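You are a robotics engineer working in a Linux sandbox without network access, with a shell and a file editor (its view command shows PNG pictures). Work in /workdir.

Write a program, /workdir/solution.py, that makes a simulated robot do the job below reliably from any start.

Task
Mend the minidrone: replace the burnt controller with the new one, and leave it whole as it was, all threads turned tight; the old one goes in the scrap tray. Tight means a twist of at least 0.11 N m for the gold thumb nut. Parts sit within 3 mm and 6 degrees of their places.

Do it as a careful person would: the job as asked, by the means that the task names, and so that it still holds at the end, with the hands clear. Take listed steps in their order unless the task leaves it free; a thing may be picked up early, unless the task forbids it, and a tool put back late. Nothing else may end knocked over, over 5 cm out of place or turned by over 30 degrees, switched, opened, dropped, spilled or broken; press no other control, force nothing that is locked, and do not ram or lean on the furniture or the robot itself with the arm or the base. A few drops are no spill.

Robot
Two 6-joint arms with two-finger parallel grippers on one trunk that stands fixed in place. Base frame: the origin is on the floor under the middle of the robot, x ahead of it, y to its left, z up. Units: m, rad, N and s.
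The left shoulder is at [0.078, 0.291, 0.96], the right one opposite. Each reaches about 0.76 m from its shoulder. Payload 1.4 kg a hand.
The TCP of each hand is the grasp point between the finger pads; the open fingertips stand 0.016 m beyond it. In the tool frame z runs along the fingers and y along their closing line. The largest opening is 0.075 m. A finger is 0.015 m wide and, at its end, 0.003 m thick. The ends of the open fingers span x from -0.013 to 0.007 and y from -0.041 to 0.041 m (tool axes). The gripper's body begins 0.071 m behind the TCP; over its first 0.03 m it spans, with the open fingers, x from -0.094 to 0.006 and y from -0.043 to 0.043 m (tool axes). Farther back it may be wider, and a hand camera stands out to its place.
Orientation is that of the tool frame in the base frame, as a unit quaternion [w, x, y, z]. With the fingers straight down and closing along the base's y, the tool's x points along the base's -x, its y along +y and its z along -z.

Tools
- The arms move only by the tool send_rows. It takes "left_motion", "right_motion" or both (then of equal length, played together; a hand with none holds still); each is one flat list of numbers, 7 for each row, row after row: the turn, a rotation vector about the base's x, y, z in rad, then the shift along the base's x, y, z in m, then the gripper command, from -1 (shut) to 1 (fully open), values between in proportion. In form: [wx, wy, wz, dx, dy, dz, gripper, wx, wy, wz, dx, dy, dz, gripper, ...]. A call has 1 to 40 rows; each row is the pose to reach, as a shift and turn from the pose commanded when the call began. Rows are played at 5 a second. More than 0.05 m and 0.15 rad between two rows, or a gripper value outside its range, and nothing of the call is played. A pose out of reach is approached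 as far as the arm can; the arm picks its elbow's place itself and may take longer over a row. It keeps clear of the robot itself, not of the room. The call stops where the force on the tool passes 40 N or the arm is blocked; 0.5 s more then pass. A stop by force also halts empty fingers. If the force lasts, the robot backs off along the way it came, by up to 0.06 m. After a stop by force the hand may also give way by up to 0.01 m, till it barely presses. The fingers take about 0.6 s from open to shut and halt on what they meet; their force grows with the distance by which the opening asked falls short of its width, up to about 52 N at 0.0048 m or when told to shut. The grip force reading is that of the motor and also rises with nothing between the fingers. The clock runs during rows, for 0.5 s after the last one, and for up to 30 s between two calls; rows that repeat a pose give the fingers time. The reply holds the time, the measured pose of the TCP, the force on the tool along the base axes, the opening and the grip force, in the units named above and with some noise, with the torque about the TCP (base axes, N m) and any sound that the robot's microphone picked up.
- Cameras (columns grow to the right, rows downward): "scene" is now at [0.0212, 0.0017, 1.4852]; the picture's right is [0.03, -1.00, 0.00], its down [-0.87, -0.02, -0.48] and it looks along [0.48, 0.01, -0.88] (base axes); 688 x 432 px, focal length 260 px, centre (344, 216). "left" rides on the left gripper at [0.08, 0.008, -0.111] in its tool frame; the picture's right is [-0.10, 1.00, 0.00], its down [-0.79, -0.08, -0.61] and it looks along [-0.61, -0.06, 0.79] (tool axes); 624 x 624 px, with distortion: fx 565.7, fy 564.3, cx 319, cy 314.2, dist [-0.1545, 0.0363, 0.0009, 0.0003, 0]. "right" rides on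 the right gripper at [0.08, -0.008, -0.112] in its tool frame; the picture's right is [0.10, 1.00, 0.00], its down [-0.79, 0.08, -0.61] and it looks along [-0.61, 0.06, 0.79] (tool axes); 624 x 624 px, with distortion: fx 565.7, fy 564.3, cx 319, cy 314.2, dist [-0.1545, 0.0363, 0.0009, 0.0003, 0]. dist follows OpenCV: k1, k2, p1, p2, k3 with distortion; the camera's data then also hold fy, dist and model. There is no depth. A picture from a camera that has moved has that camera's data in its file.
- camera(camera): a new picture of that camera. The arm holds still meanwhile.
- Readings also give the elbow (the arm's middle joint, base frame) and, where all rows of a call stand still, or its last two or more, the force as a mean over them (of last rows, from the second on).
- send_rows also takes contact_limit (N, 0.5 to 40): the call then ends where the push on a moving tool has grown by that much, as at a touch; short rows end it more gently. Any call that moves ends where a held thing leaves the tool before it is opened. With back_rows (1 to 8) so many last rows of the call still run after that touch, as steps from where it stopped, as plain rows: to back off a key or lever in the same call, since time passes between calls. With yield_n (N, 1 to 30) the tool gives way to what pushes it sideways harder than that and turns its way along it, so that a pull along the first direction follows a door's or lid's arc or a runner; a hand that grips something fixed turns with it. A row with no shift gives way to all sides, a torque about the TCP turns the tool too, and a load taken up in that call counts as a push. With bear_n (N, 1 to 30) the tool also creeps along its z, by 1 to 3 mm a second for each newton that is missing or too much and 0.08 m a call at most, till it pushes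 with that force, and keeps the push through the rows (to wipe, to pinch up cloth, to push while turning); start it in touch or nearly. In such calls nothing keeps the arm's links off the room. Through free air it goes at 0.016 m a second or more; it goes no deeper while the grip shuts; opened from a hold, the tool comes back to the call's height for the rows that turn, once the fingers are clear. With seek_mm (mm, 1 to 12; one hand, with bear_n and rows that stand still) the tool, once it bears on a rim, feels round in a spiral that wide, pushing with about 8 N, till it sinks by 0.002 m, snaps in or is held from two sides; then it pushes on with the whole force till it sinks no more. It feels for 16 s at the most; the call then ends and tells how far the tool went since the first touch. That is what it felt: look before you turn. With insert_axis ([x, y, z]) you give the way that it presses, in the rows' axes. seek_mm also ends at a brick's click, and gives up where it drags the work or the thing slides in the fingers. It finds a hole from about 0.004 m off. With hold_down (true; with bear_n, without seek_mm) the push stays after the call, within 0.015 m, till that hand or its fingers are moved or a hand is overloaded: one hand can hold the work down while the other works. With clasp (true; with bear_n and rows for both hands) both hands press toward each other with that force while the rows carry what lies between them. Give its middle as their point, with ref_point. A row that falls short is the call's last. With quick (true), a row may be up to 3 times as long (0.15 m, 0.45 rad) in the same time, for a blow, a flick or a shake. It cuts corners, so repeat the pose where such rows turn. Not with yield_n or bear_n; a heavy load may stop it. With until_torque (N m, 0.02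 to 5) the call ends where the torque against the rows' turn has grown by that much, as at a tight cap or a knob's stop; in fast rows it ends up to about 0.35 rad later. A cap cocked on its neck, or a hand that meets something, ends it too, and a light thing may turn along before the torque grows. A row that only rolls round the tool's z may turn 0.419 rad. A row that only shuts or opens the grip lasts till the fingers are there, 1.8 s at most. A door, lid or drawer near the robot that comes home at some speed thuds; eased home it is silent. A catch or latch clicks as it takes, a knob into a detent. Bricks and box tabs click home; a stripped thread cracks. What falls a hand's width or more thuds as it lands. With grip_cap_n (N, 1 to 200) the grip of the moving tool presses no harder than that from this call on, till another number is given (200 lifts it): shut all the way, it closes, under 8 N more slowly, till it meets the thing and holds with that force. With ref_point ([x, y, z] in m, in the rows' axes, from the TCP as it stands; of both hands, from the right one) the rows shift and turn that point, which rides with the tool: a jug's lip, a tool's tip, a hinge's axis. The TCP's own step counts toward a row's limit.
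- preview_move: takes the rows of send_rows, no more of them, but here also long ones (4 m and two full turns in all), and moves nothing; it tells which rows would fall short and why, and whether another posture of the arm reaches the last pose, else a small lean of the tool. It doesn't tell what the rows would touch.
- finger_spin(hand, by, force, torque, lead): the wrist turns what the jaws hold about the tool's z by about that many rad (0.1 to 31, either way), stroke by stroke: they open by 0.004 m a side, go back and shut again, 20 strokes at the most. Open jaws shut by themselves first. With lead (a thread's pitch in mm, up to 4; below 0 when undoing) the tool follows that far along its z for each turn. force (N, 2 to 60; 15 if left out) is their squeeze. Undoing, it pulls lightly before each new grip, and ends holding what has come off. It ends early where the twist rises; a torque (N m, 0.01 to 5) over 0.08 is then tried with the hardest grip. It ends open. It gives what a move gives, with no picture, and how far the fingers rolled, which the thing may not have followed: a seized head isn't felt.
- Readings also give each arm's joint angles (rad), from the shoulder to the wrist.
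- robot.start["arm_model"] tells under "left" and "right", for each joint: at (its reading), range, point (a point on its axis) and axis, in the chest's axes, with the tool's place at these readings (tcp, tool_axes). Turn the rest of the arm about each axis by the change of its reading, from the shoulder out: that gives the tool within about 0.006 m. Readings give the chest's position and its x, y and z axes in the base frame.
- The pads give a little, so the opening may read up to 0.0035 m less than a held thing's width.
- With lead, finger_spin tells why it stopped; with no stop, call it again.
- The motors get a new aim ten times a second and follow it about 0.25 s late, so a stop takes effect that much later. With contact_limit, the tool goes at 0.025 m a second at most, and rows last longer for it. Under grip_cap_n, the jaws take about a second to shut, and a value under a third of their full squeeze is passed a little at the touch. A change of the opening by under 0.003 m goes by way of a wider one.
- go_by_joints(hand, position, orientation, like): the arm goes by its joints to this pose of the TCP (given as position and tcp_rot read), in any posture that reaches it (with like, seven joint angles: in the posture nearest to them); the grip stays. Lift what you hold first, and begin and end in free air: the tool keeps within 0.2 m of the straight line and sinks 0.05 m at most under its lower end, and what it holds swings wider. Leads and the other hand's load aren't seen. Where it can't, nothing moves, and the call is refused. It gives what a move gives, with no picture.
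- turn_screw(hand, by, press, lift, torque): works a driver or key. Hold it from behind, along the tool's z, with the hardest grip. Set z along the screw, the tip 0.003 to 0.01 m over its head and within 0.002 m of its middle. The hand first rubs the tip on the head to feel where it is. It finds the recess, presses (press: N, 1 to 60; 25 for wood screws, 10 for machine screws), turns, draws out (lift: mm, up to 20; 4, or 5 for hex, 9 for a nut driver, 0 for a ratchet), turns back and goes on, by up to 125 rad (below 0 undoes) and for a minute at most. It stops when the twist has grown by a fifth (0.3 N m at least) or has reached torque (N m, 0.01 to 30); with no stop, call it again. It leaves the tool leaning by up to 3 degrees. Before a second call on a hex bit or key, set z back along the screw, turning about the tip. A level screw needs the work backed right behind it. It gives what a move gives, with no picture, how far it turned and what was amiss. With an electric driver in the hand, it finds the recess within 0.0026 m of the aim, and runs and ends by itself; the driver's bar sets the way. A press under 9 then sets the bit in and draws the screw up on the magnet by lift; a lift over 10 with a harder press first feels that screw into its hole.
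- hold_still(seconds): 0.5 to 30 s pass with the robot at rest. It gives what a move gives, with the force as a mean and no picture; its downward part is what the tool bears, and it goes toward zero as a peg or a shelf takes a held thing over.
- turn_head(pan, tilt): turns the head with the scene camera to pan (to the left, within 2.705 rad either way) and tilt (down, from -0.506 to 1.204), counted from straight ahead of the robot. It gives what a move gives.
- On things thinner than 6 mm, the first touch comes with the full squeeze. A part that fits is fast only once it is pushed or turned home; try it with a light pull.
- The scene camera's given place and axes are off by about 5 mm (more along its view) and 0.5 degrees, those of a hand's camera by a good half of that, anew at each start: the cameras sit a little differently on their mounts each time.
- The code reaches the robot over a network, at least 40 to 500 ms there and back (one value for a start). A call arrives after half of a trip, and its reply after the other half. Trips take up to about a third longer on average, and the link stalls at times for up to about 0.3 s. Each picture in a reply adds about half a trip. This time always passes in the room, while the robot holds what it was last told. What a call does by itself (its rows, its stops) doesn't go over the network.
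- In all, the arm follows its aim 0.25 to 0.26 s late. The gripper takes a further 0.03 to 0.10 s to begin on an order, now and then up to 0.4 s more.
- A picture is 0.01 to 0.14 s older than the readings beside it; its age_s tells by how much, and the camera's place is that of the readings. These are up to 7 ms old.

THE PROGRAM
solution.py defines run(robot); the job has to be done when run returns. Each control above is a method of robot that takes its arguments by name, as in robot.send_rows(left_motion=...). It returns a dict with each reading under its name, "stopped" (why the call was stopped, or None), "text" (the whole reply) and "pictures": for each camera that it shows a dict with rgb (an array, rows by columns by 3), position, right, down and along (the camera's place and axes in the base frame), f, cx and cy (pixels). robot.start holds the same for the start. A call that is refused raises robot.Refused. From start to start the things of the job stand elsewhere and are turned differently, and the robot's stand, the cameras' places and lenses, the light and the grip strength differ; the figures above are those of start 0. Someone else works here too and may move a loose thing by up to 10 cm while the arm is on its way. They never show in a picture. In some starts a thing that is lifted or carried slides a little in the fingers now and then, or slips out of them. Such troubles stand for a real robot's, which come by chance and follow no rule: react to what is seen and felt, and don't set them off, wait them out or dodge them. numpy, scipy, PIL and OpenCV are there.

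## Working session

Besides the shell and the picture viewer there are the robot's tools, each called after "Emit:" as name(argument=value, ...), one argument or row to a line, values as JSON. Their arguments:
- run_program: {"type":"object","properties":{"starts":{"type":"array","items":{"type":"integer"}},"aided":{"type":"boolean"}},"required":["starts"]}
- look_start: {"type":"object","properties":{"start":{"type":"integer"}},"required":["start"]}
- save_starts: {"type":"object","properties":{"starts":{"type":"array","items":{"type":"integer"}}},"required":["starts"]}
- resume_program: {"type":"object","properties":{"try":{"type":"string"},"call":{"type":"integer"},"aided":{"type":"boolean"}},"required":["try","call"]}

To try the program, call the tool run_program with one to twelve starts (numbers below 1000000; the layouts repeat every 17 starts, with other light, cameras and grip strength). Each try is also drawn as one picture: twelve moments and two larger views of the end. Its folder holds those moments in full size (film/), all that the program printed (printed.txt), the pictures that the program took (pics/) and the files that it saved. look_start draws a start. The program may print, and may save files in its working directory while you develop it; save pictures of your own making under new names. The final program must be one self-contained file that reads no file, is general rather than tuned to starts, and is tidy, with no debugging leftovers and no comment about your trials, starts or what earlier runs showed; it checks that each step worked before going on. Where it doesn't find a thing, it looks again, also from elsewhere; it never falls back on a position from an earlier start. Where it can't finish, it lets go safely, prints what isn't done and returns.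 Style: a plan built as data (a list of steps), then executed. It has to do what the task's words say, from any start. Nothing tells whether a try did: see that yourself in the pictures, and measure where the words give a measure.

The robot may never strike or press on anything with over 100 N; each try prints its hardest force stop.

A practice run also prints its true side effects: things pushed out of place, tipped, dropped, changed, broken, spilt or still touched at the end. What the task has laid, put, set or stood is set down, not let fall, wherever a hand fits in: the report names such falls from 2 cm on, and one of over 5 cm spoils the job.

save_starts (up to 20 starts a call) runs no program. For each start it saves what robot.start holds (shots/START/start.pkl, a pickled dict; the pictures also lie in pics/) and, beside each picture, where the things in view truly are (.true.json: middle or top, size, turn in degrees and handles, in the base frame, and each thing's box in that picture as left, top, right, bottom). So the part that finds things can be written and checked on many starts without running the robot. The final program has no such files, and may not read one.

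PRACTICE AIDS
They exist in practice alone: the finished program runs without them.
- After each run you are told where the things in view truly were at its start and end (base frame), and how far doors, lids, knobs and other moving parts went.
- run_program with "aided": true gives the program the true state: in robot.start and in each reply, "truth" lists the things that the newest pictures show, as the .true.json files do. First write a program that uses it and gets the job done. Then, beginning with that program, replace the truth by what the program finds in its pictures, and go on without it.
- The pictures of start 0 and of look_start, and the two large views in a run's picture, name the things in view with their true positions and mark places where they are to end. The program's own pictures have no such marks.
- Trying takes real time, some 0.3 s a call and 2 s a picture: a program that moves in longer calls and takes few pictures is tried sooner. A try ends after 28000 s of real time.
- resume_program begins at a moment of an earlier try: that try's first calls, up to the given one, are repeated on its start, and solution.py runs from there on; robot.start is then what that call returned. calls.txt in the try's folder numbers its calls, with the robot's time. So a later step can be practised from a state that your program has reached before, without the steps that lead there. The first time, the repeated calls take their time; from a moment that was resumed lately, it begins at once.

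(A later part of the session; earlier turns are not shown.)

View /workdir/tmp/scenes1.png

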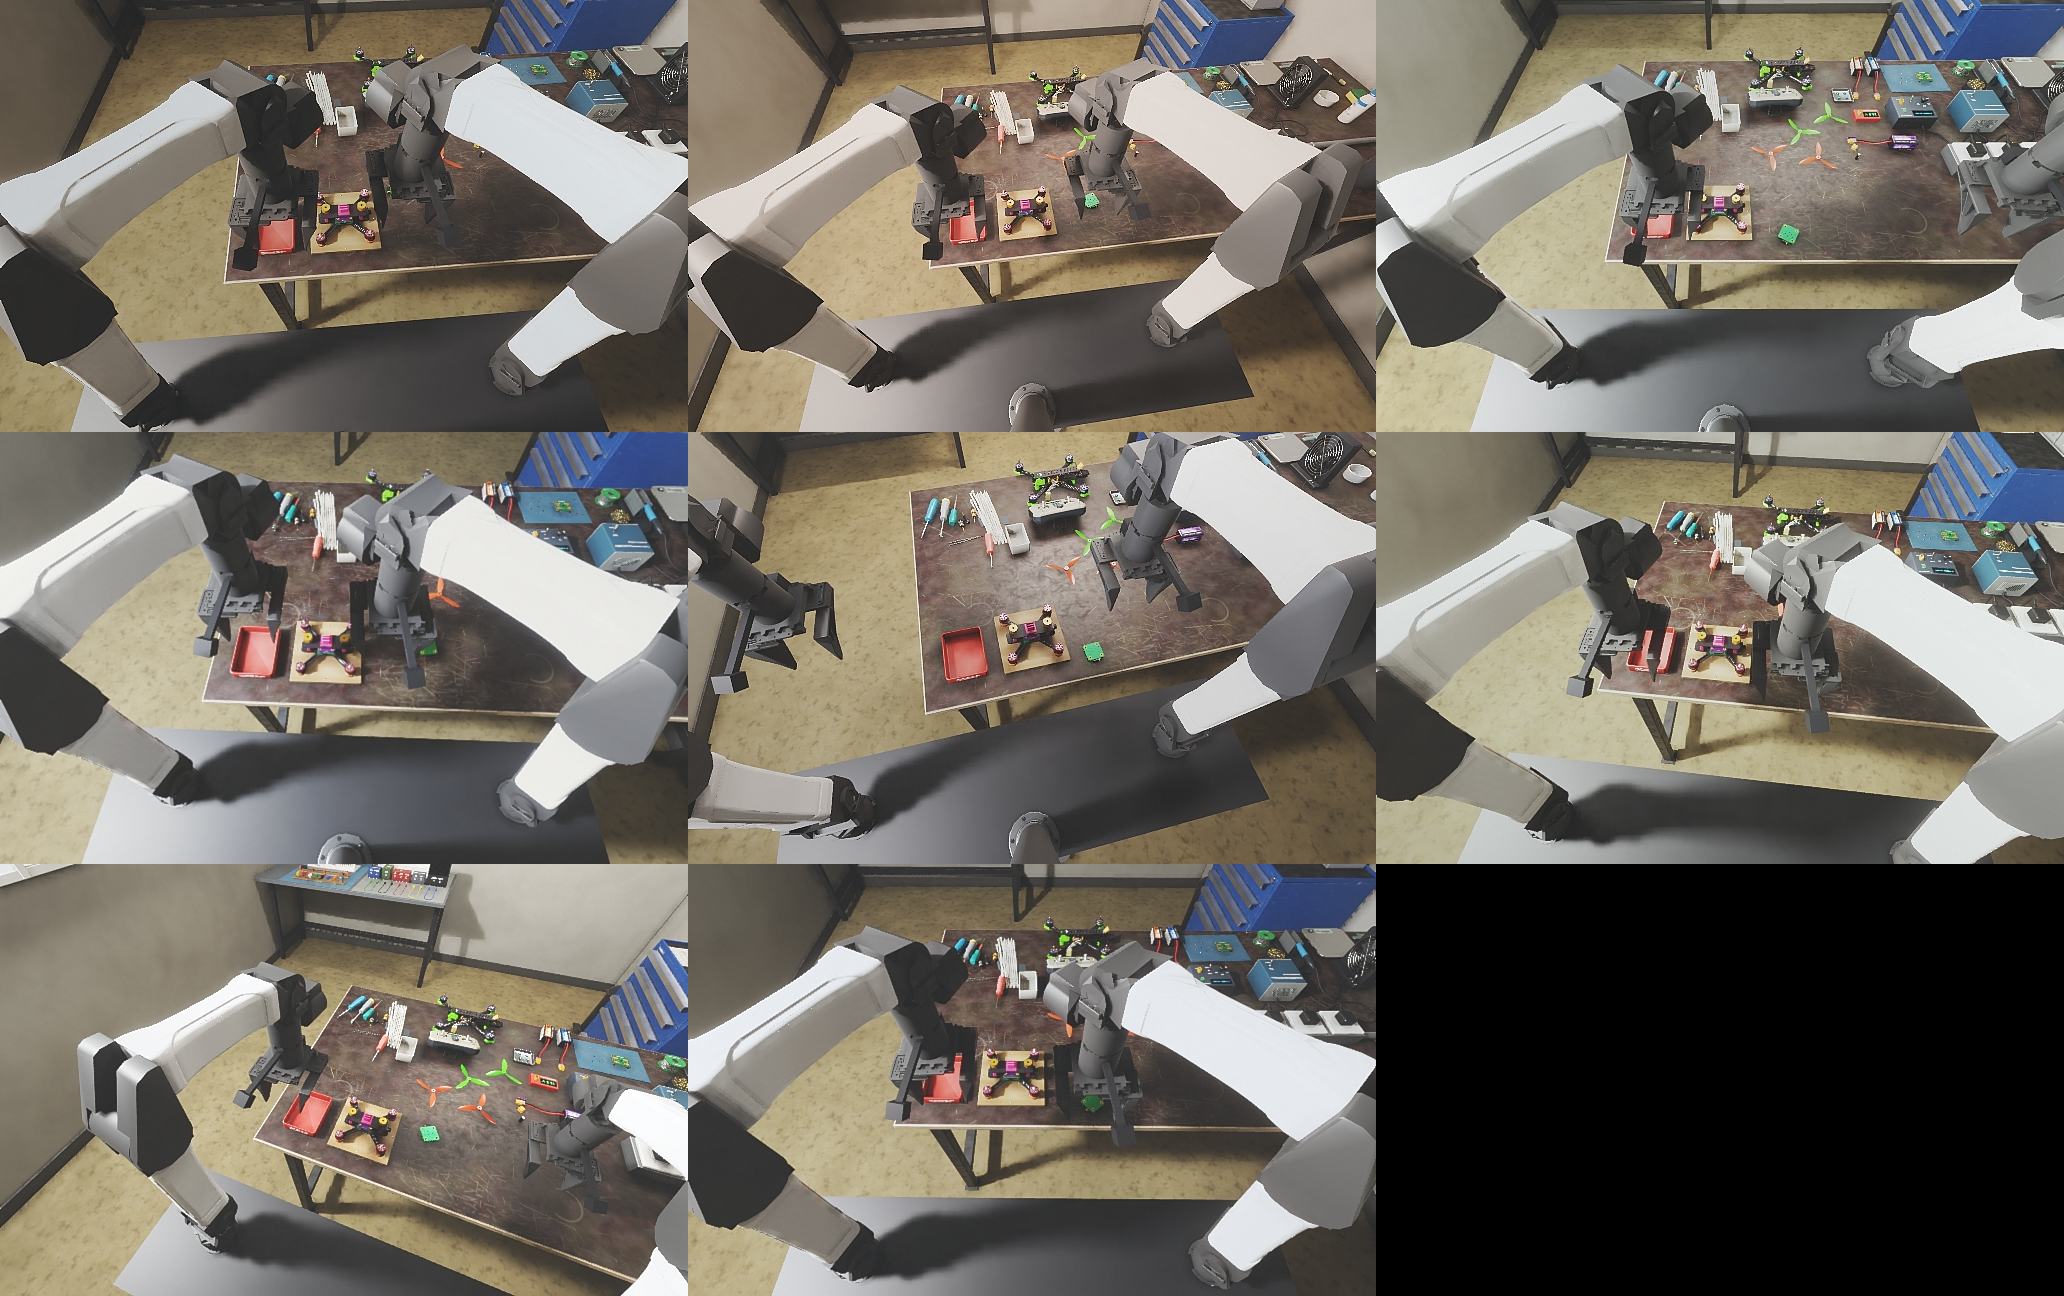

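```bash
cd /workdir; cat > solution.py <<'EOF'
import numpy as np, pickle, time
from scipy.spatial.transform import Rotation as Rot

def q2R(q): return Rot.from_quat([q[1],q[2],q[3],q[0]]).as_matrix()
DOWN=np.diag([-1.,1,-1])
def Rz(a): return Rot.from_rotvec([0,0,a]).as_matrix()
def Ry(a): return Rot.from_rotvec([0,a,0]).as_matrix()
LOG=[]
class Arm:
    def __init__(s,robot,h):
        s.r=robot;s.h=h
        s.p=np.array(robot.start[h+'_position']);s.R=q2R(robot.start[h+'_tcp_rot']);s.g=1
    def move(s,p,R,g=None,hold=1,**kw):
        g=s.g if g is None else g
        d=np.array(p)-s.p; w=Rot.from_matrix(R@s.R.T).as_rotvec()
        n=int(max(np.linalg.norm(d)/0.03,np.linalg.norm(w)/0.12))+1
        rows=[]
        for i in list(range(1,n+1))+[n]*hold: rows+=list(w*i/n)+list(d*i/n)+[g]
        t=time.time()
        o=s.r.send_rows(**{s.h+'_motion':[float(x) for x in rows]},**kw)
        s.p=np.array(p,float);s.R=R;s.g=g
        print('cmd',np.round(p,4),'got',o[s.h+'_position'],np.round(np.degrees(Rot.from_matrix(q2R(o[s.h+'_tcp_rot'])@R.T).as_rotvec()),2),o['stopped'],list(o['pictures']),round(time.time()-t,2))
        LOG.append(o)
        return o
def run(robot):
    T={t['name']:t for t in robot.start['truth'] if 'centre' in t}
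    print(robot.start['truth'])
    print([x for x in dir(robot) if not x.startswith('_')])
    c=np.array(T['minidrone frame']['centre']); n=np.array(T['new controller']['centre'])
    L=Arm(robot,'left');R=Arm(robot,'right')
    o=L.move([0.3,0.35,1.0],DOWN)
    print(o['text']); print(o.keys())
    for yaw,tilt,z in [(0,0,0.95),(0,0,0.89),(0.8,0,0.89),(1.57,0,0.89),(-0.8,0,0.89),(-1.2,0,0.89),(0,0.4,0.89),(0,-0.4,0.9)]:
        o=R.move([c[0]+0.03*np.cos(yaw)*-1,c[1]-0.03*np.sin(yaw),z],Rz(yaw)@Ry(tilt)@DOWN,hold=2)
    o=robot.camera(camera='right'); print(o['text']); LOG.append(o)
    R.move([n[0],n[1],0.93],DOWN)
    for yaw in [0,1.0,-1.0]:
        R.move([n[0],n[1],0.82],Rz(yaw)@DOWN,hold=2)
    R.move([n[0],n[1],0.9],DOWN,g=-1,hold=4)
    R.move([n[0],n[1],0.9],DOWN,g=0,hold=4)
    pickle.dump(LOG,open('log.pkl','wb'))
EOF
```

```text
(no output)
```

Emit:
run_program(
  starts=[1],
  aided=true,
)

```text
start 1: the program ran to its end; ended at 41 s after 16 calls; force stops 0; side effects: none; picture: runs/002_start1/film.png
truly, at the start (base frame, m): new controller middle [0.407, -0.203, 0.784], turned -63.0 degrees; purple flight board middle [0.384, -0.04, 0.82], turned -90.0 degrees; canopy plate middle [0.384, -0.04, 0.842], turned -90.0 degrees; gold thumb nut middle [0.384, 0.002, 0.844], turned -90.0 degrees; gold thumb nut middle [0.384, -0.082, 0.844], turned -90.0 degrees; burnt controller middle [0.384, -0.036, 0.811], turned -90.0 degrees; scrap tray top [0.371, 0.132, 0.784], turned 90.0 degrees; scrap tray middle [0.371, 0.132, 0.794], turned -90.0 degrees; minidrone frame middle [0.384, -0.04, 0.815], turned -90.0 degrees; orange left-turning propeller middle [0.576, -0.2, 0.783], turned -171.0 degrees; orange right-turning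 propeller middle [0.561, -0.342, 0.783], turned -134.0 degrees
truly, at the end (base frame, m): new controller middle [0.407, -0.203, 0.784], turned -63.0 degrees; purple flight board middle [0.384, -0.04, 0.82], turned -90.0 degrees; canopy plate middle [0.384, -0.04, 0.842], turned -90.0 degrees; gold thumb nut middle [0.384, 0.002, 0.844], turned -90.0 degrees; gold thumb nut middle [0.384, -0.082, 0.844], turned -90.0 degrees; burnt controller middle [0.384, -0.036, 0.811], turned -90.0 degrees; scrap tray top [0.371, 0.132, 0.784], turned 90.0 degrees; minidrone frame middle [0.384, -0.04, 0.815], turned -90.0 degrees; orange left-turning propeller middle [0.576, -0.2, 0.783], turned -171.0 degrees; orange right-turning propeller middle [0.561, -0.342, 0.783], turned -134.0 degrees; green left-turning propeller middle [0.665, -0.291, 0.783], turned 152.0 degrees; capacitor middle [0.571, -0.451, 0.79], turned -170.0 degrees; scrap tray middle [0.371, 0.132, 0.794], turned -90.0 degrees; spare battery connector middle [0.613, -0.453, 0.784], turned 131.0 degrees; purple battery plug middle [0.639, -0.451, 0.784], turned 96.0 degrees; white parts tray middle [0.726, -0.076, 0.797], turned 92.0 degrees
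truly, parts that move: arm switch turns from -16 (shut) to 16 (open) degrees: -16 at the start, -16 to -16 on the way, -16 at the end
 -0.008, 1.0, 0.006]
left_wrist_force: [-2.7, -1.7, -2.8]
left_ft_torque: [0.04, 0.1, 0.07]
left_finger_gap: 0.0748
left_grasp_force: 0.0
left_joint angles: [-0.173, 0.049, 0.0, 1.698, 1.415, 1.587, -0.157]
left_elbow: [0.0919, 0.3069, 1.225]
right_position: [0.2893, -0.1639, 1.0177]
right_tcp_rot: [0.003, -0.009, 1.0, 0.011]
right_wrist_force: [-0.5, -0.1, -0.3]
right_ft_torque: [0.0, -0.02, 0.01]
right_finger_gap: 0.0751
right_grasp_force: 0.0
right_joint angles: [0.456, 0.126, 0.0, 1.541, 1.461, 1.553, 0.438]
right_elbow: [0.1073, -0.2792, 1.2203]
left joints allow a turn about the tool's z of: [1.92, -2.269]
chest position: [0.0, 0.0001, 0.9601]
chest axes: [[1.0, 0.0, 0.0], [0.0, 1.0, 0.0], [0.0, 0.0, 1.0]]
head pan, tilt: [-0.15, 1.101]
dict_keys(['stopped', 'text', 'time_s', 'left_position', 'left_tcp_rot', 'left_wrist_force', 'left_ft_torque', 'left_finger_gap', 'left_grasp_force', 'left_joint angles', 'left_elbow', 'right_position', 'right_tcp_rot', 'right_wrist_force', 'right_ft_torque', 'right_finger_gap', 'right_grasp_force', 'right_joint angles', 'right_elbow', "left joints allow a turn about the tool's z of", 'chest position', 'chest axes', 'head pan, tilt', 'truth', 'pictures'])
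cmd [ 0.354 -0.04   0.95 ] got [0.3524, -0.041, 0.9533] [0.92 0.23 0.69] None [] 1.07
cmd [ 0.354 -0.04   0.89 ] got [0.3538, -0.0396, 0.9012] [1.03 0.   0.57] None [] 1.27
cmd [ 0.3631 -0.0615  0.89  ] got [0.3609, -0.063, 0.8955] [ 0.18  0.45 -1.32] None [] 1.04
cmd [ 0.384 -0.07   0.89 ] got [0.3833, -0.0718, 0.8897] [-0.16  0.97 -1.41] None [] 1.16
cmd [ 0.3631 -0.0185  0.89  ] got [0.3589, -0.0193, 0.8802] [-0.87  2.36  1.17] None [] 2.68
cmd [ 0.3731 -0.012   0.89  ] got [0.3694, -0.0124, 0.8801] [-0.83  2.24  1.02] None [] 1.4
cmd [ 0.354 -0.04   0.89 ] got [0.3706, -0.0271, 0.8878] [ -0.58  -8.54 -13.25] None [] 1.29
cmd [ 0.354 -0.04   0.9  ] got [0.3543, -0.0375, 0.8918] [  6.01  -1.68 -10.02] None [] 1.24
taken
cmd [ 0.407 -0.203  0.93 ] got [0.4115, -0.2, 0.9321] [  2.18  -5.63 -13.67] None [] 1.09
cmd [ 0.407 -0.203  0.82 ] got [0.4119, -0.1997, 0.8278] [  1.84  -4.6  -13.33] None [] 0.84
cmd [ 0.407 -0.203  0.82 ] got [0.4128, -0.2031, 0.8232] [  4.13  -1.8  -13.96] None [] 1.31
cmd [ 0.407 -0.203  0.82 ] got [0.4035, -0.1951, 0.8123] [ -1.4   -1.85 -11.1 ] None [] 2.62
cmd [ 0.407 -0.203  0.9  ] got [0.4086, -0.2041, 0.8859] [  1.61  -2.87 -13.79] None [] 1.64
cmd [ 0.407 -0.203  0.9  ] got [0.4083, -0.2024, 0.8861] [  1.61  -2.99 -13.55] None [] 1.48
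```

```bash
cd /workdir; ls -R runs | head -60; cat runs/002_start1/printed.txt | cut -c1-400 | head -30; cat runs/002_start1/calls.txt | cut -c1-300
```

```text
runs:
002_start1

runs/002_start1:
calls.txt
film
film.png
log.pkl
pics
printed.txt
solution.py

runs/002_start1/film:
00_0s.png
01_5s.png
02_5s.png
03_12s.png
04_17s.png
05_17s.png
06_24s.png
07_24s.png
08_31s.png
09_39s.png
10_39s.png
11_41s.png

runs/002_start1/pics:
000_left.json
000_left.png
000_right.json
000_right.png
000_scene.json
000_scene.png
014_right.json
014_right.png
[{'name': 'new controller', 'centre': [0.407, -0.203, 0.784], 'size': [0.051, 0.043, 0.009], 'yaw': -63.0, 'tilt': 0, 'foot_top_z': [0.78, 0.789]}, {'name': 'purple flight board', 'centre': [0.384, -0.04, 0.82], 'size': [0.04, 0.04, 0.009], 'yaw': -90.0, 'tilt': 0, 'foot_top_z': [0.816, 0.825]}, {'name': 'canopy plate', 'centre': [0.384, -0.04, 0.842], 'size': [0.108, 0.036, 0.02], 'yaw': -90.0, '
['Refused', 'start']
cmd [0.3  0.35 1.  ] got [0.2906, 0.3499, 1.0006] [0.69 1.37 0.92] None [] 1.55
time_s: 2.9
left_position: [0.2906, 0.3499, 1.0006]
left_tcp_rot: [-0.012, -0.008, 1.0, 0.006]
left_wrist_force: [-2.7, -1.7, -2.8]
left_ft_torque: [0.04, 0.1, 0.07]
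left_finger_gap: 0.0748
left_grasp_force: 0.0
left_joint angles: [-0.173, 0.049, 0.0, 1.698, 1.415, 1.587, -0.157]
left_elbow: [0.0919, 0.3069, 1.225]
right_position: [0.2893, -0.1639, 1.0177]
right_tcp_rot: [0.003, -0.009, 1.0, 0.011]
right_wrist_force: [-0.5, -0.1, -0.3]
right_ft_torque: [0.0, -0.02, 0.01]
right_finger_gap: 0.0751
right_grasp_force: 0.0
right_joint angles: [0.456, 0.126, 0.0, 1.541, 1.461, 1.553, 0.438]
right_elbow: [0.1073, -0.2792, 1.2203]
left joints allow a turn about the tool's z of: [1.92, -2.269]
chest position: [0.0, 0.0001, 0.9601]
chest axes: [[1.0, 0.0, 0.0], [0.0, 1.0, 0.0], [0.0, 0.0, 1.0]]
head pan, tilt: [-0.15, 1.101]
dict_keys(['stopped', 'text', 'time_s', 'left_position', 'left_tcp_rot', 'left_wrist_force', 'left_ft_torque', 'left_finger_gap', 'left_grasp_force', 'left_joint angles', 'left_elbow', 'right_position', 'right_tcp_rot', 'right_wrist_force', 'right_ft_torque', 'right_finger_gap', 'right_grasp_force', 'right_joint angles', 'right_elbow', "left joints allow a turn about the tool's z of", 'chest posit
cmd [ 0.354 -0.04   0.95 ] got [0.3524, -0.041, 0.9533] [0.92 0.23 0.69] None [] 1.07
cmd [ 0.354 -0.04   0.89 ] got [0.3538, -0.0396, 0.9012] [1.03 0.   0.57] None [] 1.27
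cmd [ 0.3631 -0.0615  0.89  ] got [0.3609, -0.063, 0.8955] [ 0.18  0.45 -1.32] None [] 1.04
cmd [ 0.384 -0.07   0.89 ] got [0.3833, -0.0718, 0.8897] [-0.16  0.97 -1.41] None [] 1.16
cmd [ 0.3631 -0.0185  0.89  ] got [0.3589, -0.0193, 0.8802] [-0.87  2.36  1.17] None [] 2.68
1 2.9 s send_rows
2 5.2 s send_rows
3 6.6 s send_rows
4 9.1 s send_rows
5 11.7 s send_rows
6 16.7 s send_rows
7 18.6 s send_rows
8 21.3 s send_rows
9 24.0 s send_rows
10 24.2 s camera
11 26.4 s send_rows
12 28.2 s send_rows
13 31.1 s send_rows
14 35.5 s send_rows
15 38.8 s send_rows
16 40.8 s send_rows
```

View /workdir/runs/002_start1/film.png

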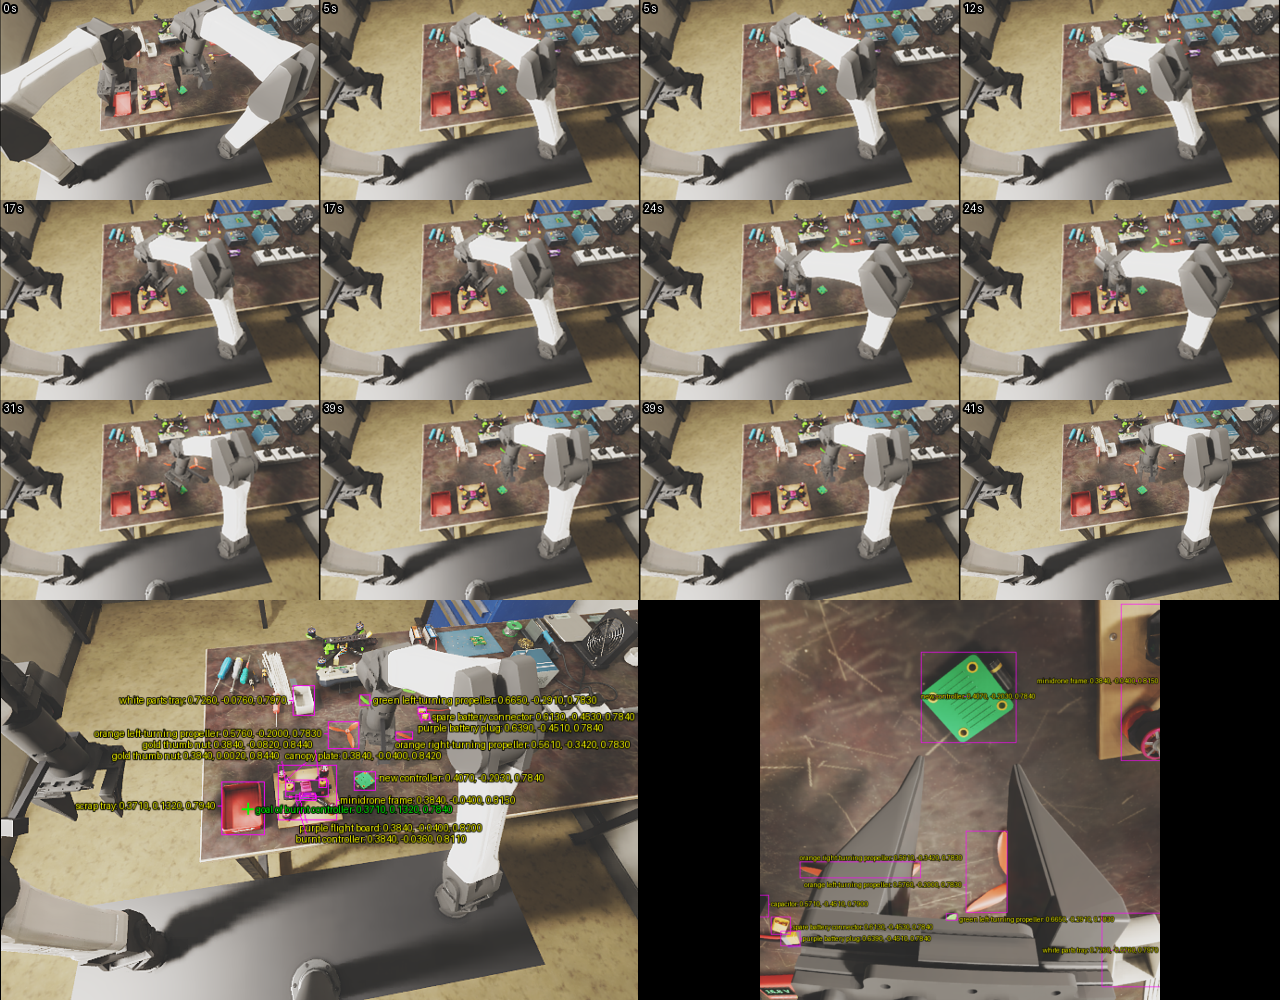

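```bash
cd /workdir; python3 - <<'EOF'
s=open('solution.py').read()
i=s.index('def run(')
s=s[:i]+'''def run(robot):
    T={t['name']:t for t in robot.start['truth'] if 'centre' in t}
    c=np.array(T['minidrone frame']['centre']); n=np.array(T['new controller']['centre'])
    L=Arm(robot,'left');R=Arm(robot,'right')
    o=L.move([0.3,0.35,1.0],DOWN)
    def pic():
        o=robot.camera(camera='right'); LOG.append(o); print(o.keys(), o['text'][:100])
    for yaw,tilt,z in [(0,0,0.95),(0,0,0.88),(0.8,0,0.88),(1.57,0,0.88),(-0.8,0,0.89),(-1.2,0,0.89),(0,0,0.89),(0,-0.5,0.89)]:
        o=R.move([c[0]+0.02*np.cos(yaw)*-1,c[1]-0.02*np.sin(yaw),z],Rz(yaw)@Ry(tilt)@DOWN,hold=2); pic()
    R.move([n[0],n[1],0.93],DOWN);pic()
    for yaw in [0,1.0,-0.6]:
        R.move([n[0],n[1],0.815],Rz(yaw)@DOWN,hold=2);pic()
    R.move([n[0],n[1],0.9],DOWN,g=-1,hold=4);pic()
    R.move([n[0],n[1],0.9],DOWN,g=0,hold=4);pic()
    pickle.dump(LOG,open('log.pkl','wb'))
'''
open('solution.py','w').write(s)
EOF
```

```text
(no output)
```

Emit:
run_program(
  starts=[1],
  aided=true,
)

```text
start 1: the program ran to its end; ended at 43 s after 29 calls; force stops 0; side effects: none; picture: runs/003_start1/film.png
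truly, at the start (base frame, m): new controller middle [0.407, -0.203, 0.784], turned -63.0 degrees; purple flight board middle [0.384, -0.04, 0.82], turned -90.0 degrees; canopy plate middle [0.384, -0.04, 0.842], turned -90.0 degrees; gold thumb nut middle [0.384, 0.002, 0.844], turned -90.0 degrees; gold thumb nut middle [0.384, -0.082, 0.844], turned -90.0 degrees; burnt controller middle [0.384, -0.036, 0.811], turned -90.0 degrees; scrap tray top [0.371, 0.132, 0.784], turned 90.0 degrees; scrap tray middle [0.371, 0.132, 0.794], turned -90.0 degrees; minidrone frame middle [0.384, -0.04, 0.815], turned -90.0 degrees; orange left-turning propeller middle [0.576, -0.2, 0.783], turned -171.0 degrees; orange right-turning propeller middle [0.561, -0.342, 0.783], turned -134.0 degrees
truly, at the end (base frame, m): new controller middle [0.407, -0.203, 0.784], turned -63.0 degrees; purple flight board middle [0.384, -0.04, 0.82], turned -90.0 degrees; canopy plate middle [0.384, -0.04, 0.842], turned -90.0 degrees; gold thumb nut middle [0.384, 0.002, 0.844], turned -90.0 degrees; gold thumb nut middle [0.384, -0.082, 0.844], turned -90.0 degrees; burnt controller middle [0.384, -0.036, 0.811], turned -90.0 degrees; scrap tray top [0.371, 0.132, 0.784], turned 90.0 degrees; minidrone frame middle [0.384, -0.04, 0.815], turned -90.0 degrees; orange left-turning propeller middle [0.576, -0.2, 0.783], turned -171.0 degrees; orange right-turning propeller middle [0.561, -0.342, 0.783], turned -134.0 degrees; green left-turning propeller middle [0.665, -0.291, 0.783], turned 152.0 degrees; scrap tray middle [0.371, 0.132, 0.794], turned -90.0 degrees; spare battery connector middle [0.613, -0.453, 0.784], turned 131.0 degrees; purple battery plug middle [0.639, -0.451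, 0.784], turned 96.0 degrees; white parts tray middle [0.726, -0.076, 0.797], turned 92.0 degrees; arm switch middle [0.775, -0.279, 0.854], turned to -16.0 degrees (shut -16.0, open 16.0)
truly, parts that move: arm switch turns from -16 (shut) to 16 (open) degrees: -16 at the start, -16 to -16 on the way, -16 at the end
cmd [0.3  0.35 1.  ] got [0.291, 0.3502, 1.0002] [0.69 1.49 0.92] None [] 1.97
cmd [ 0.364 -0.04   0.95 ] got [0.3637, -0.0393, 0.9531] [ 1.26 -0.34  0.57] None [] 1.72
dict_keys(['stopped', 'text', 'taken', 'truth', 'pictures']) taken
cmd [ 0.364 -0.04   0.88 ] got [0.3637, -0.0394, 0.8919] [ 1.15 -0.11  0.57] None [] 1.1
dict_keys(['stopped', 'text', 'taken', 'truth', 'pictures']) taken
cmd [ 0.3701 -0.0543  0.88  ] got [0.3691, -0.0553, 0.8858] [ 0.68  0.16 -1.53] None [] 1.69
dict_keys(['stopped', 'text', 'taken', 'truth', 'pictures']) taken
cmd [ 0.384 -0.06   0.88 ] got [0.382, -0.062, 0.8756] [-0.57  1.38 -1.74] None [] 1.75
dict_keys(['stopped', 'text', 'taken', 'truth', 'pictures']) taken
cmd [ 0.3701 -0.0257  0.89  ] got [0.3649, -0.0246, 0.8814] [-0.81  2.21  1.17] None [] 3.26
dict_keys(['stopped', 'text', 'taken', 'truth', 'pictures']) taken
cmd [ 0.3768 -0.0214  0.89  ] got [0.3712, -0.0205, 0.8803] [-0.96  2.46  1.18] None [] 1.17
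dict_keys(['stopped', 'text', 'taken', 'truth', 'pictures']) taken
cmd [ 0.364 -0.04   0.89 ] got [0.3657, -0.0395, 0.895] [ 1.26 -0.69 -1.6 ] None [] 2.51
dict_keys(['stopped', 'text', 'taken', 'truth', 'pictures']) taken
cmd [ 0.364 -0.04   0.89 ] got [0.3616, -0.042, 0.882] [-1.42  2.16  0.94] None [] 1.12
dict_keys(['stopped', 'text', 'taken', 'truth', 'pictures']) taken
cmd [ 0.407 -0.203  0.93 ] got [0.4077, -0.2045, 0.9329] [-0.57 -1.6  -1.15] None [] 1.33
dict_keys(['stopped', 'text', 'taken', 'truth', 'pictures']) taken
cmd [ 0.407 -0.203  0.815] got [0.4095, -0.2037, 0.8246] [-0.69 -0.8  -0.92] None [] 1.15
dict_keys(['stopped', 'text', 'taken', 'truth', 'pictures']) taken
cmd [ 0.407 -0.203  0.815] got [0.4059, -0.2082, 0.8147] [-1.16  0.93 -1.35] None [] 2.16
dict_keys(['stopped', 'text', 'taken', 'truth', 'pictures']) taken
cmd [ 0.407 -0.203  0.815] got [0.4029, -0.2045, 0.8101] [-1.16  1.68  1.24] None [] 2.59
dict_keys(['stopped', 'text', 'taken', 'truth', 'pictures']) taken
cmd [ 0.407 -0.203  0.9  ] got [0.4059, -0.2083, 0.8849] [-1.26  1.6  -1.49] None [] 1.58
dict_keys(['stopped', 'text', 'taken', 'truth', 'pictures']) taken
cmd [ 0.407 -0.203  0.9  ] got [0.4062, -0.2084, 0.8858] [-1.15  1.49 -1.15] None [] 1.42
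dict_keys(['stopped', 'text', 'taken', 'truth', 'pictures']) taken
```

```bash
cd /workdir; ls runs/003_start1/pics; cat > tmp/mont.py <<'EOF'
import sys,glob
from PIL import Image, ImageDraw
def mont(files,out,cols=3,scale=1.0,crop=None):
    ims=[Image.open(f).convert('RGB') for f in files]
    if crop: ims=[i.crop(crop) for i in ims]
    ims=[i.resize((int(i.width*scale),int(i.height*scale)),Image.LANCZOS) for i in ims]
    w=max(i.width for i in ims);h=max(i.height for i in ims)
    W=Image.new('RGB',(w*min(cols,len(ims)),h*((len(ims)+cols-1)//cols)))
    d=ImageDraw.Draw(W)
    for k,i in enumerate(ims):
        W.paste(i,((k%cols)*w,(k//cols)*h)); d.text(((k%cols)*w+3,(k//cols)*h+3),'/'.join(files[k].split('/')[-3::2]),fill=(255,255,0))
    W.save(out)
if __name__=='__main__':
    import argparse
    a=argparse.ArgumentParser();a.add_argument('files',nargs='+');a.add_argument('-o',default='/workdir/tmp/m.png');a.add_argument('-c',type=int,default=3);a.add_argument('-s',type=float,default=1);a.add_argument('--crop',type=int,nargs=4)
    x=a.parse_args(); mont(x.files,x.o,x.c,x.s,x.crop)
EOF
F=($(ls runs/003_start1/pics/*right.png)); python3 tmp/mont.py ${F[@]:1:6} -o tmp/a.png;  python3 tmp/mont.py ${F[@]:8:7} -o tmp/b.png
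```

```text
000_left.json
000_left.png
000_right.json
000_right.png
000_scene.json
000_scene.png
004_right.json
004_right.png
006_right.json
006_right.png
008_right.json
008_right.png
011_right.json
011_right.png
014_right.json
014_right.png
016_right.json
016_right.png
019_right.json
019_right.png
021_right.json
021_right.png
023_right.json
023_right.png
026_right.json
026_right.png
028_right.json
028_right.png
031_right.json
031_right.png
033_right.json
033_right.png
036_right.json
036_right.png
```

View /workdir/tmp/a.png

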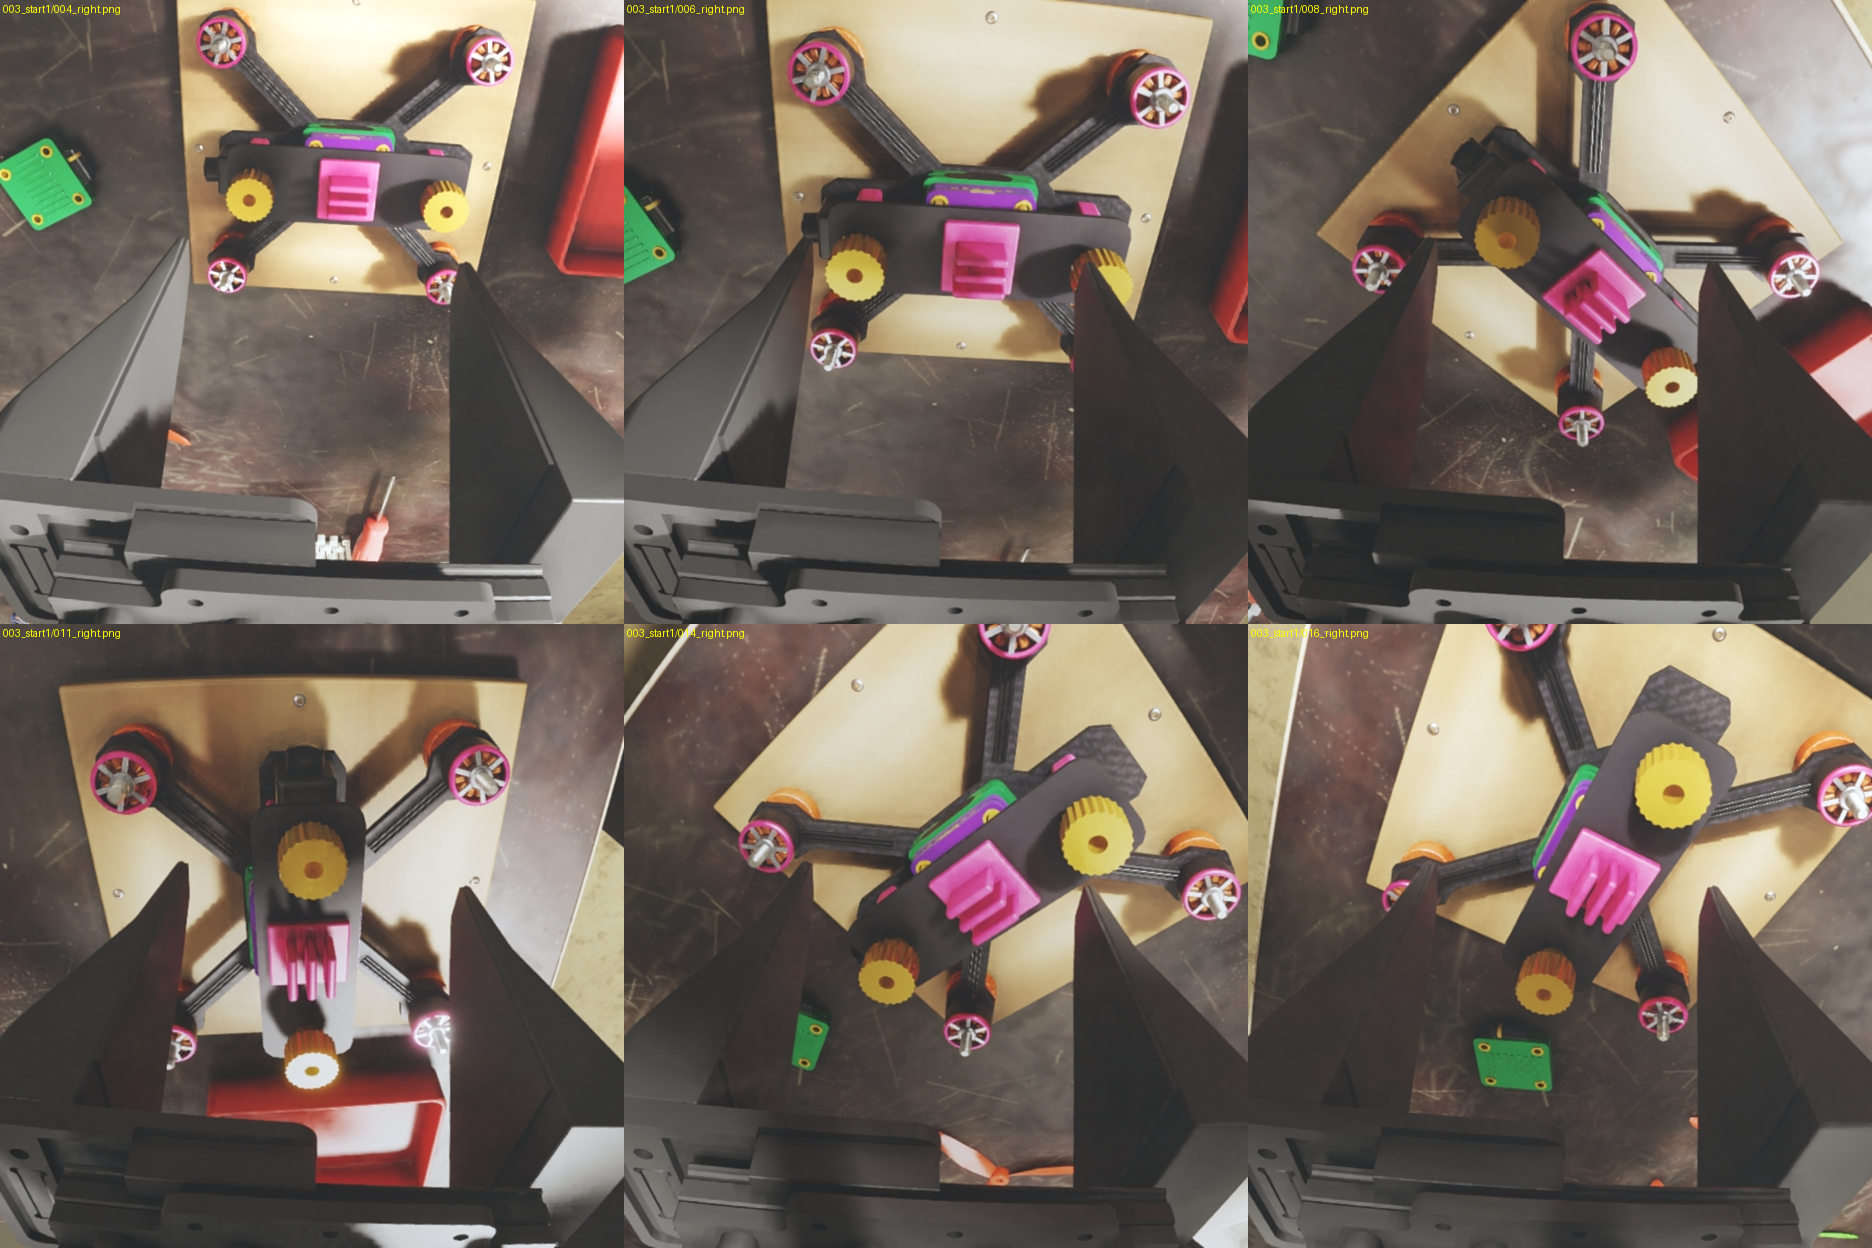

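View /workdir/tmp/b.png

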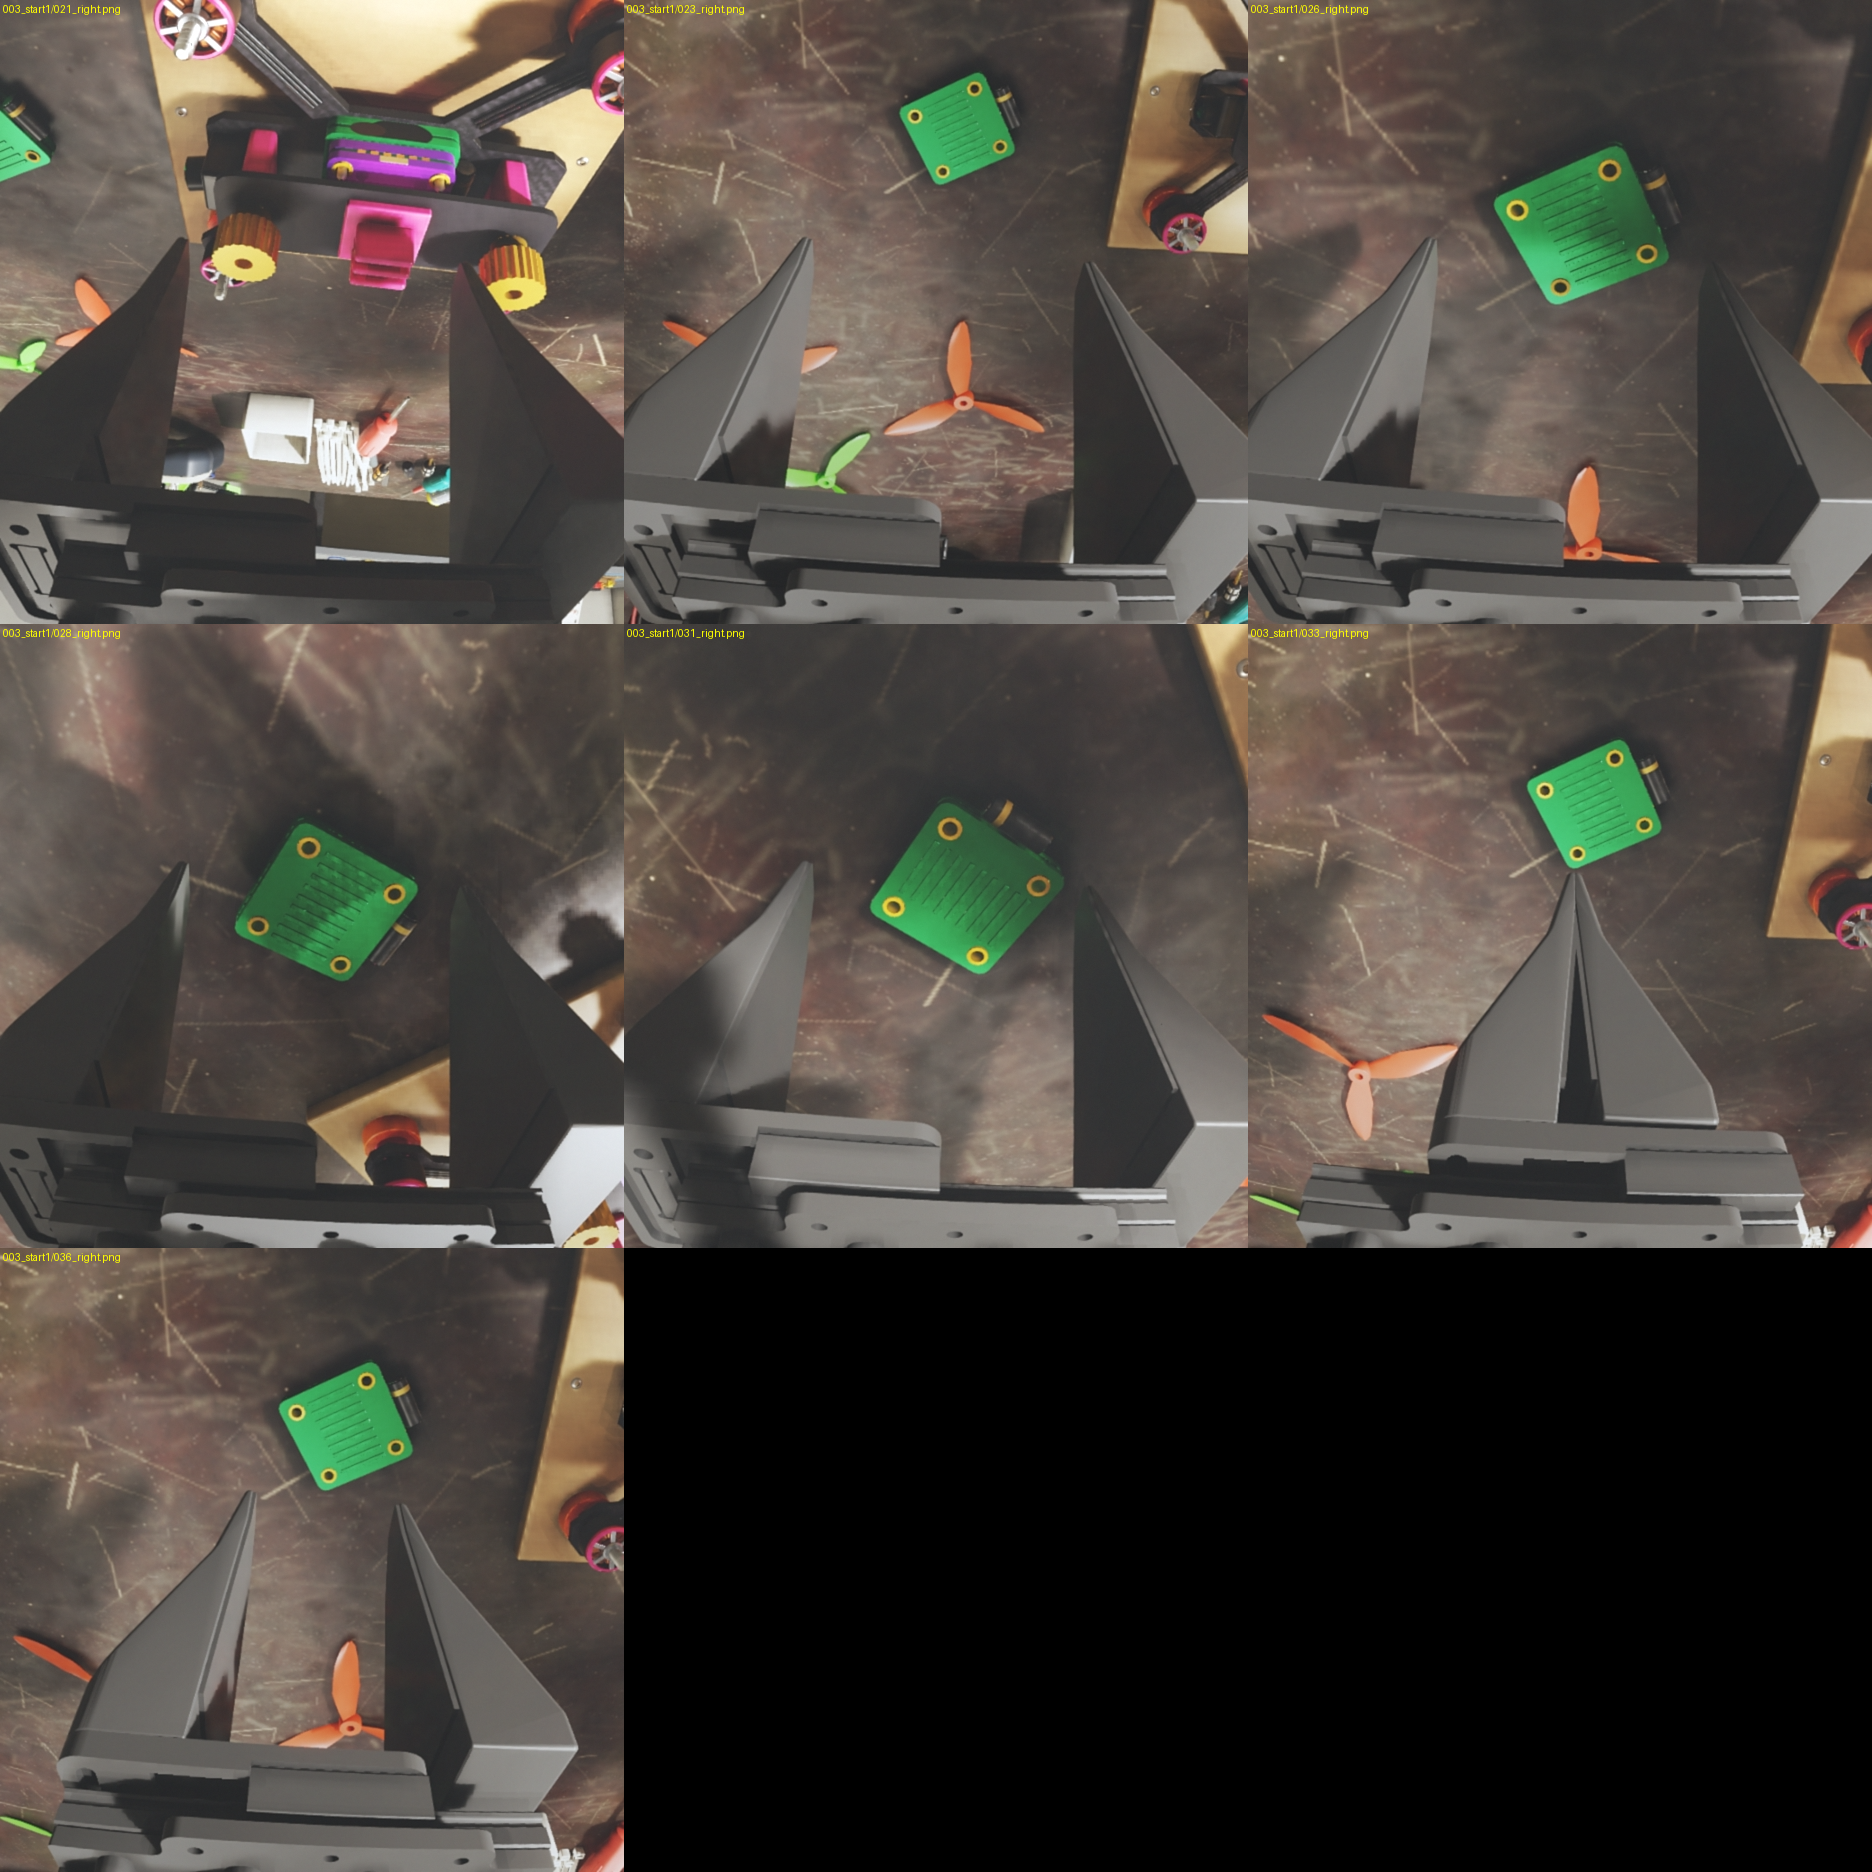

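```bash
cd /workdir; P=runs/003_start1/pics; python3 tmp/mont.py $P/021_right.png --crop 160 60 600 340 -s 4 -o tmp/a.png;  python3 tmp/mont.py $P/026_right.png $P/028_right.png $P/031_right.png --crop 220 130 460 370 -s 3 -o tmp/b.png; python3 - <<'EOF'
import pickle
L=pickle.load(open('/workdir/runs/003_start1/log.pkl','rb'))
print(L[1]['text']); print(L[2]['text']); print(L[2]['taken']); print(L[2]['truth'][:3]); print({k:v for k,v in L[2]['pictures']['right'].items() if k!='rgb'})
EOF
```

```text
time_s: 5.1
left_position: [0.2914, 0.3503, 1.0004]
left_tcp_rot: [-0.012, -0.005, 1.0, 0.005]
left_wrist_force: [-4.8, -1.5, -2.6]
left_mean force: [-4.29, -1.27, -2.46]
left_ft_torque: [0.06, 0.07, 0.05]
left_finger_gap: 0.0748
left_grasp_force: 0.0
left_joint angles: [-0.173, 0.052, 0.0, 1.696, 1.415, 1.587, -0.162]
left_elbow: [0.0929, 0.3069, 1.225]
right_position: [0.3637, -0.0393, 0.9531]
right_tcp_rot: [0.003, -0.005, 1.0, 0.011]
right_wrist_force: [-5.1, -4.3, -2.4]
right_mean force: [-4.99, -4.16, -2.59]
right_ft_torque: [0.07, -0.04, 0.08]
right_finger_gap: 0.0751
right_grasp_force: 0.0
right_joint angles: [0.639, 0.648, 0.0, 1.072, 1.405, 1.557, 0.628]
right_elbow: [0.2039, -0.1946, 1.1709]
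right joints allow a turn about the tool's z of: [1.396, -2.793]
chest position: [0.0, 0.0001, 0.9601]
chest axes: [[1.0, 0.0, 0.0], [0.0, 1.0, 0.0], [0.0, 0.0, 1.0]]
head pan, tilt: [-0.15, 1.101]
taken

[{'name': 'new controller', 'centre': [0.407, -0.203, 0.784], 'size': [0.051, 0.043, 0.009], 'yaw': -63.0, 'tilt': 0, 'foot_top_z': [0.78, 0.789]}, {'name': 'purple flight board', 'centre': [0.384, -0.04, 0.82], 'size': [0.04, 0.04, 0.009], 'yaw': -90.0, 'tilt': 0, 'foot_top_z': [0.816, 0.825]}, {'name': 'canopy plate', 'centre': [0.384, -0.04, 0.842], 'size': [0.108, 0.036, 0.02], 'yaw': -90.0, 'tilt': 0, 'foot_top_z': [0.832, 0.852]}]
{'position': array([ 0.2833, -0.0508,  1.0633]), 'right': array([-0.1082,  0.9939,  0.0208]), 'down': array([0.7826, 0.0723, 0.6183]), 'along': array([ 0.613 ,  0.0831, -0.7856]), 'f': 565.7, 'cx': 319.0, 'cy': 314.2, 'fy': 564.3, 'dist': array([-0.1545,  0.0363,  0.0009,  0.0003,  0.    ]), 'model': 'radial', 'age_s': 0.052}
```

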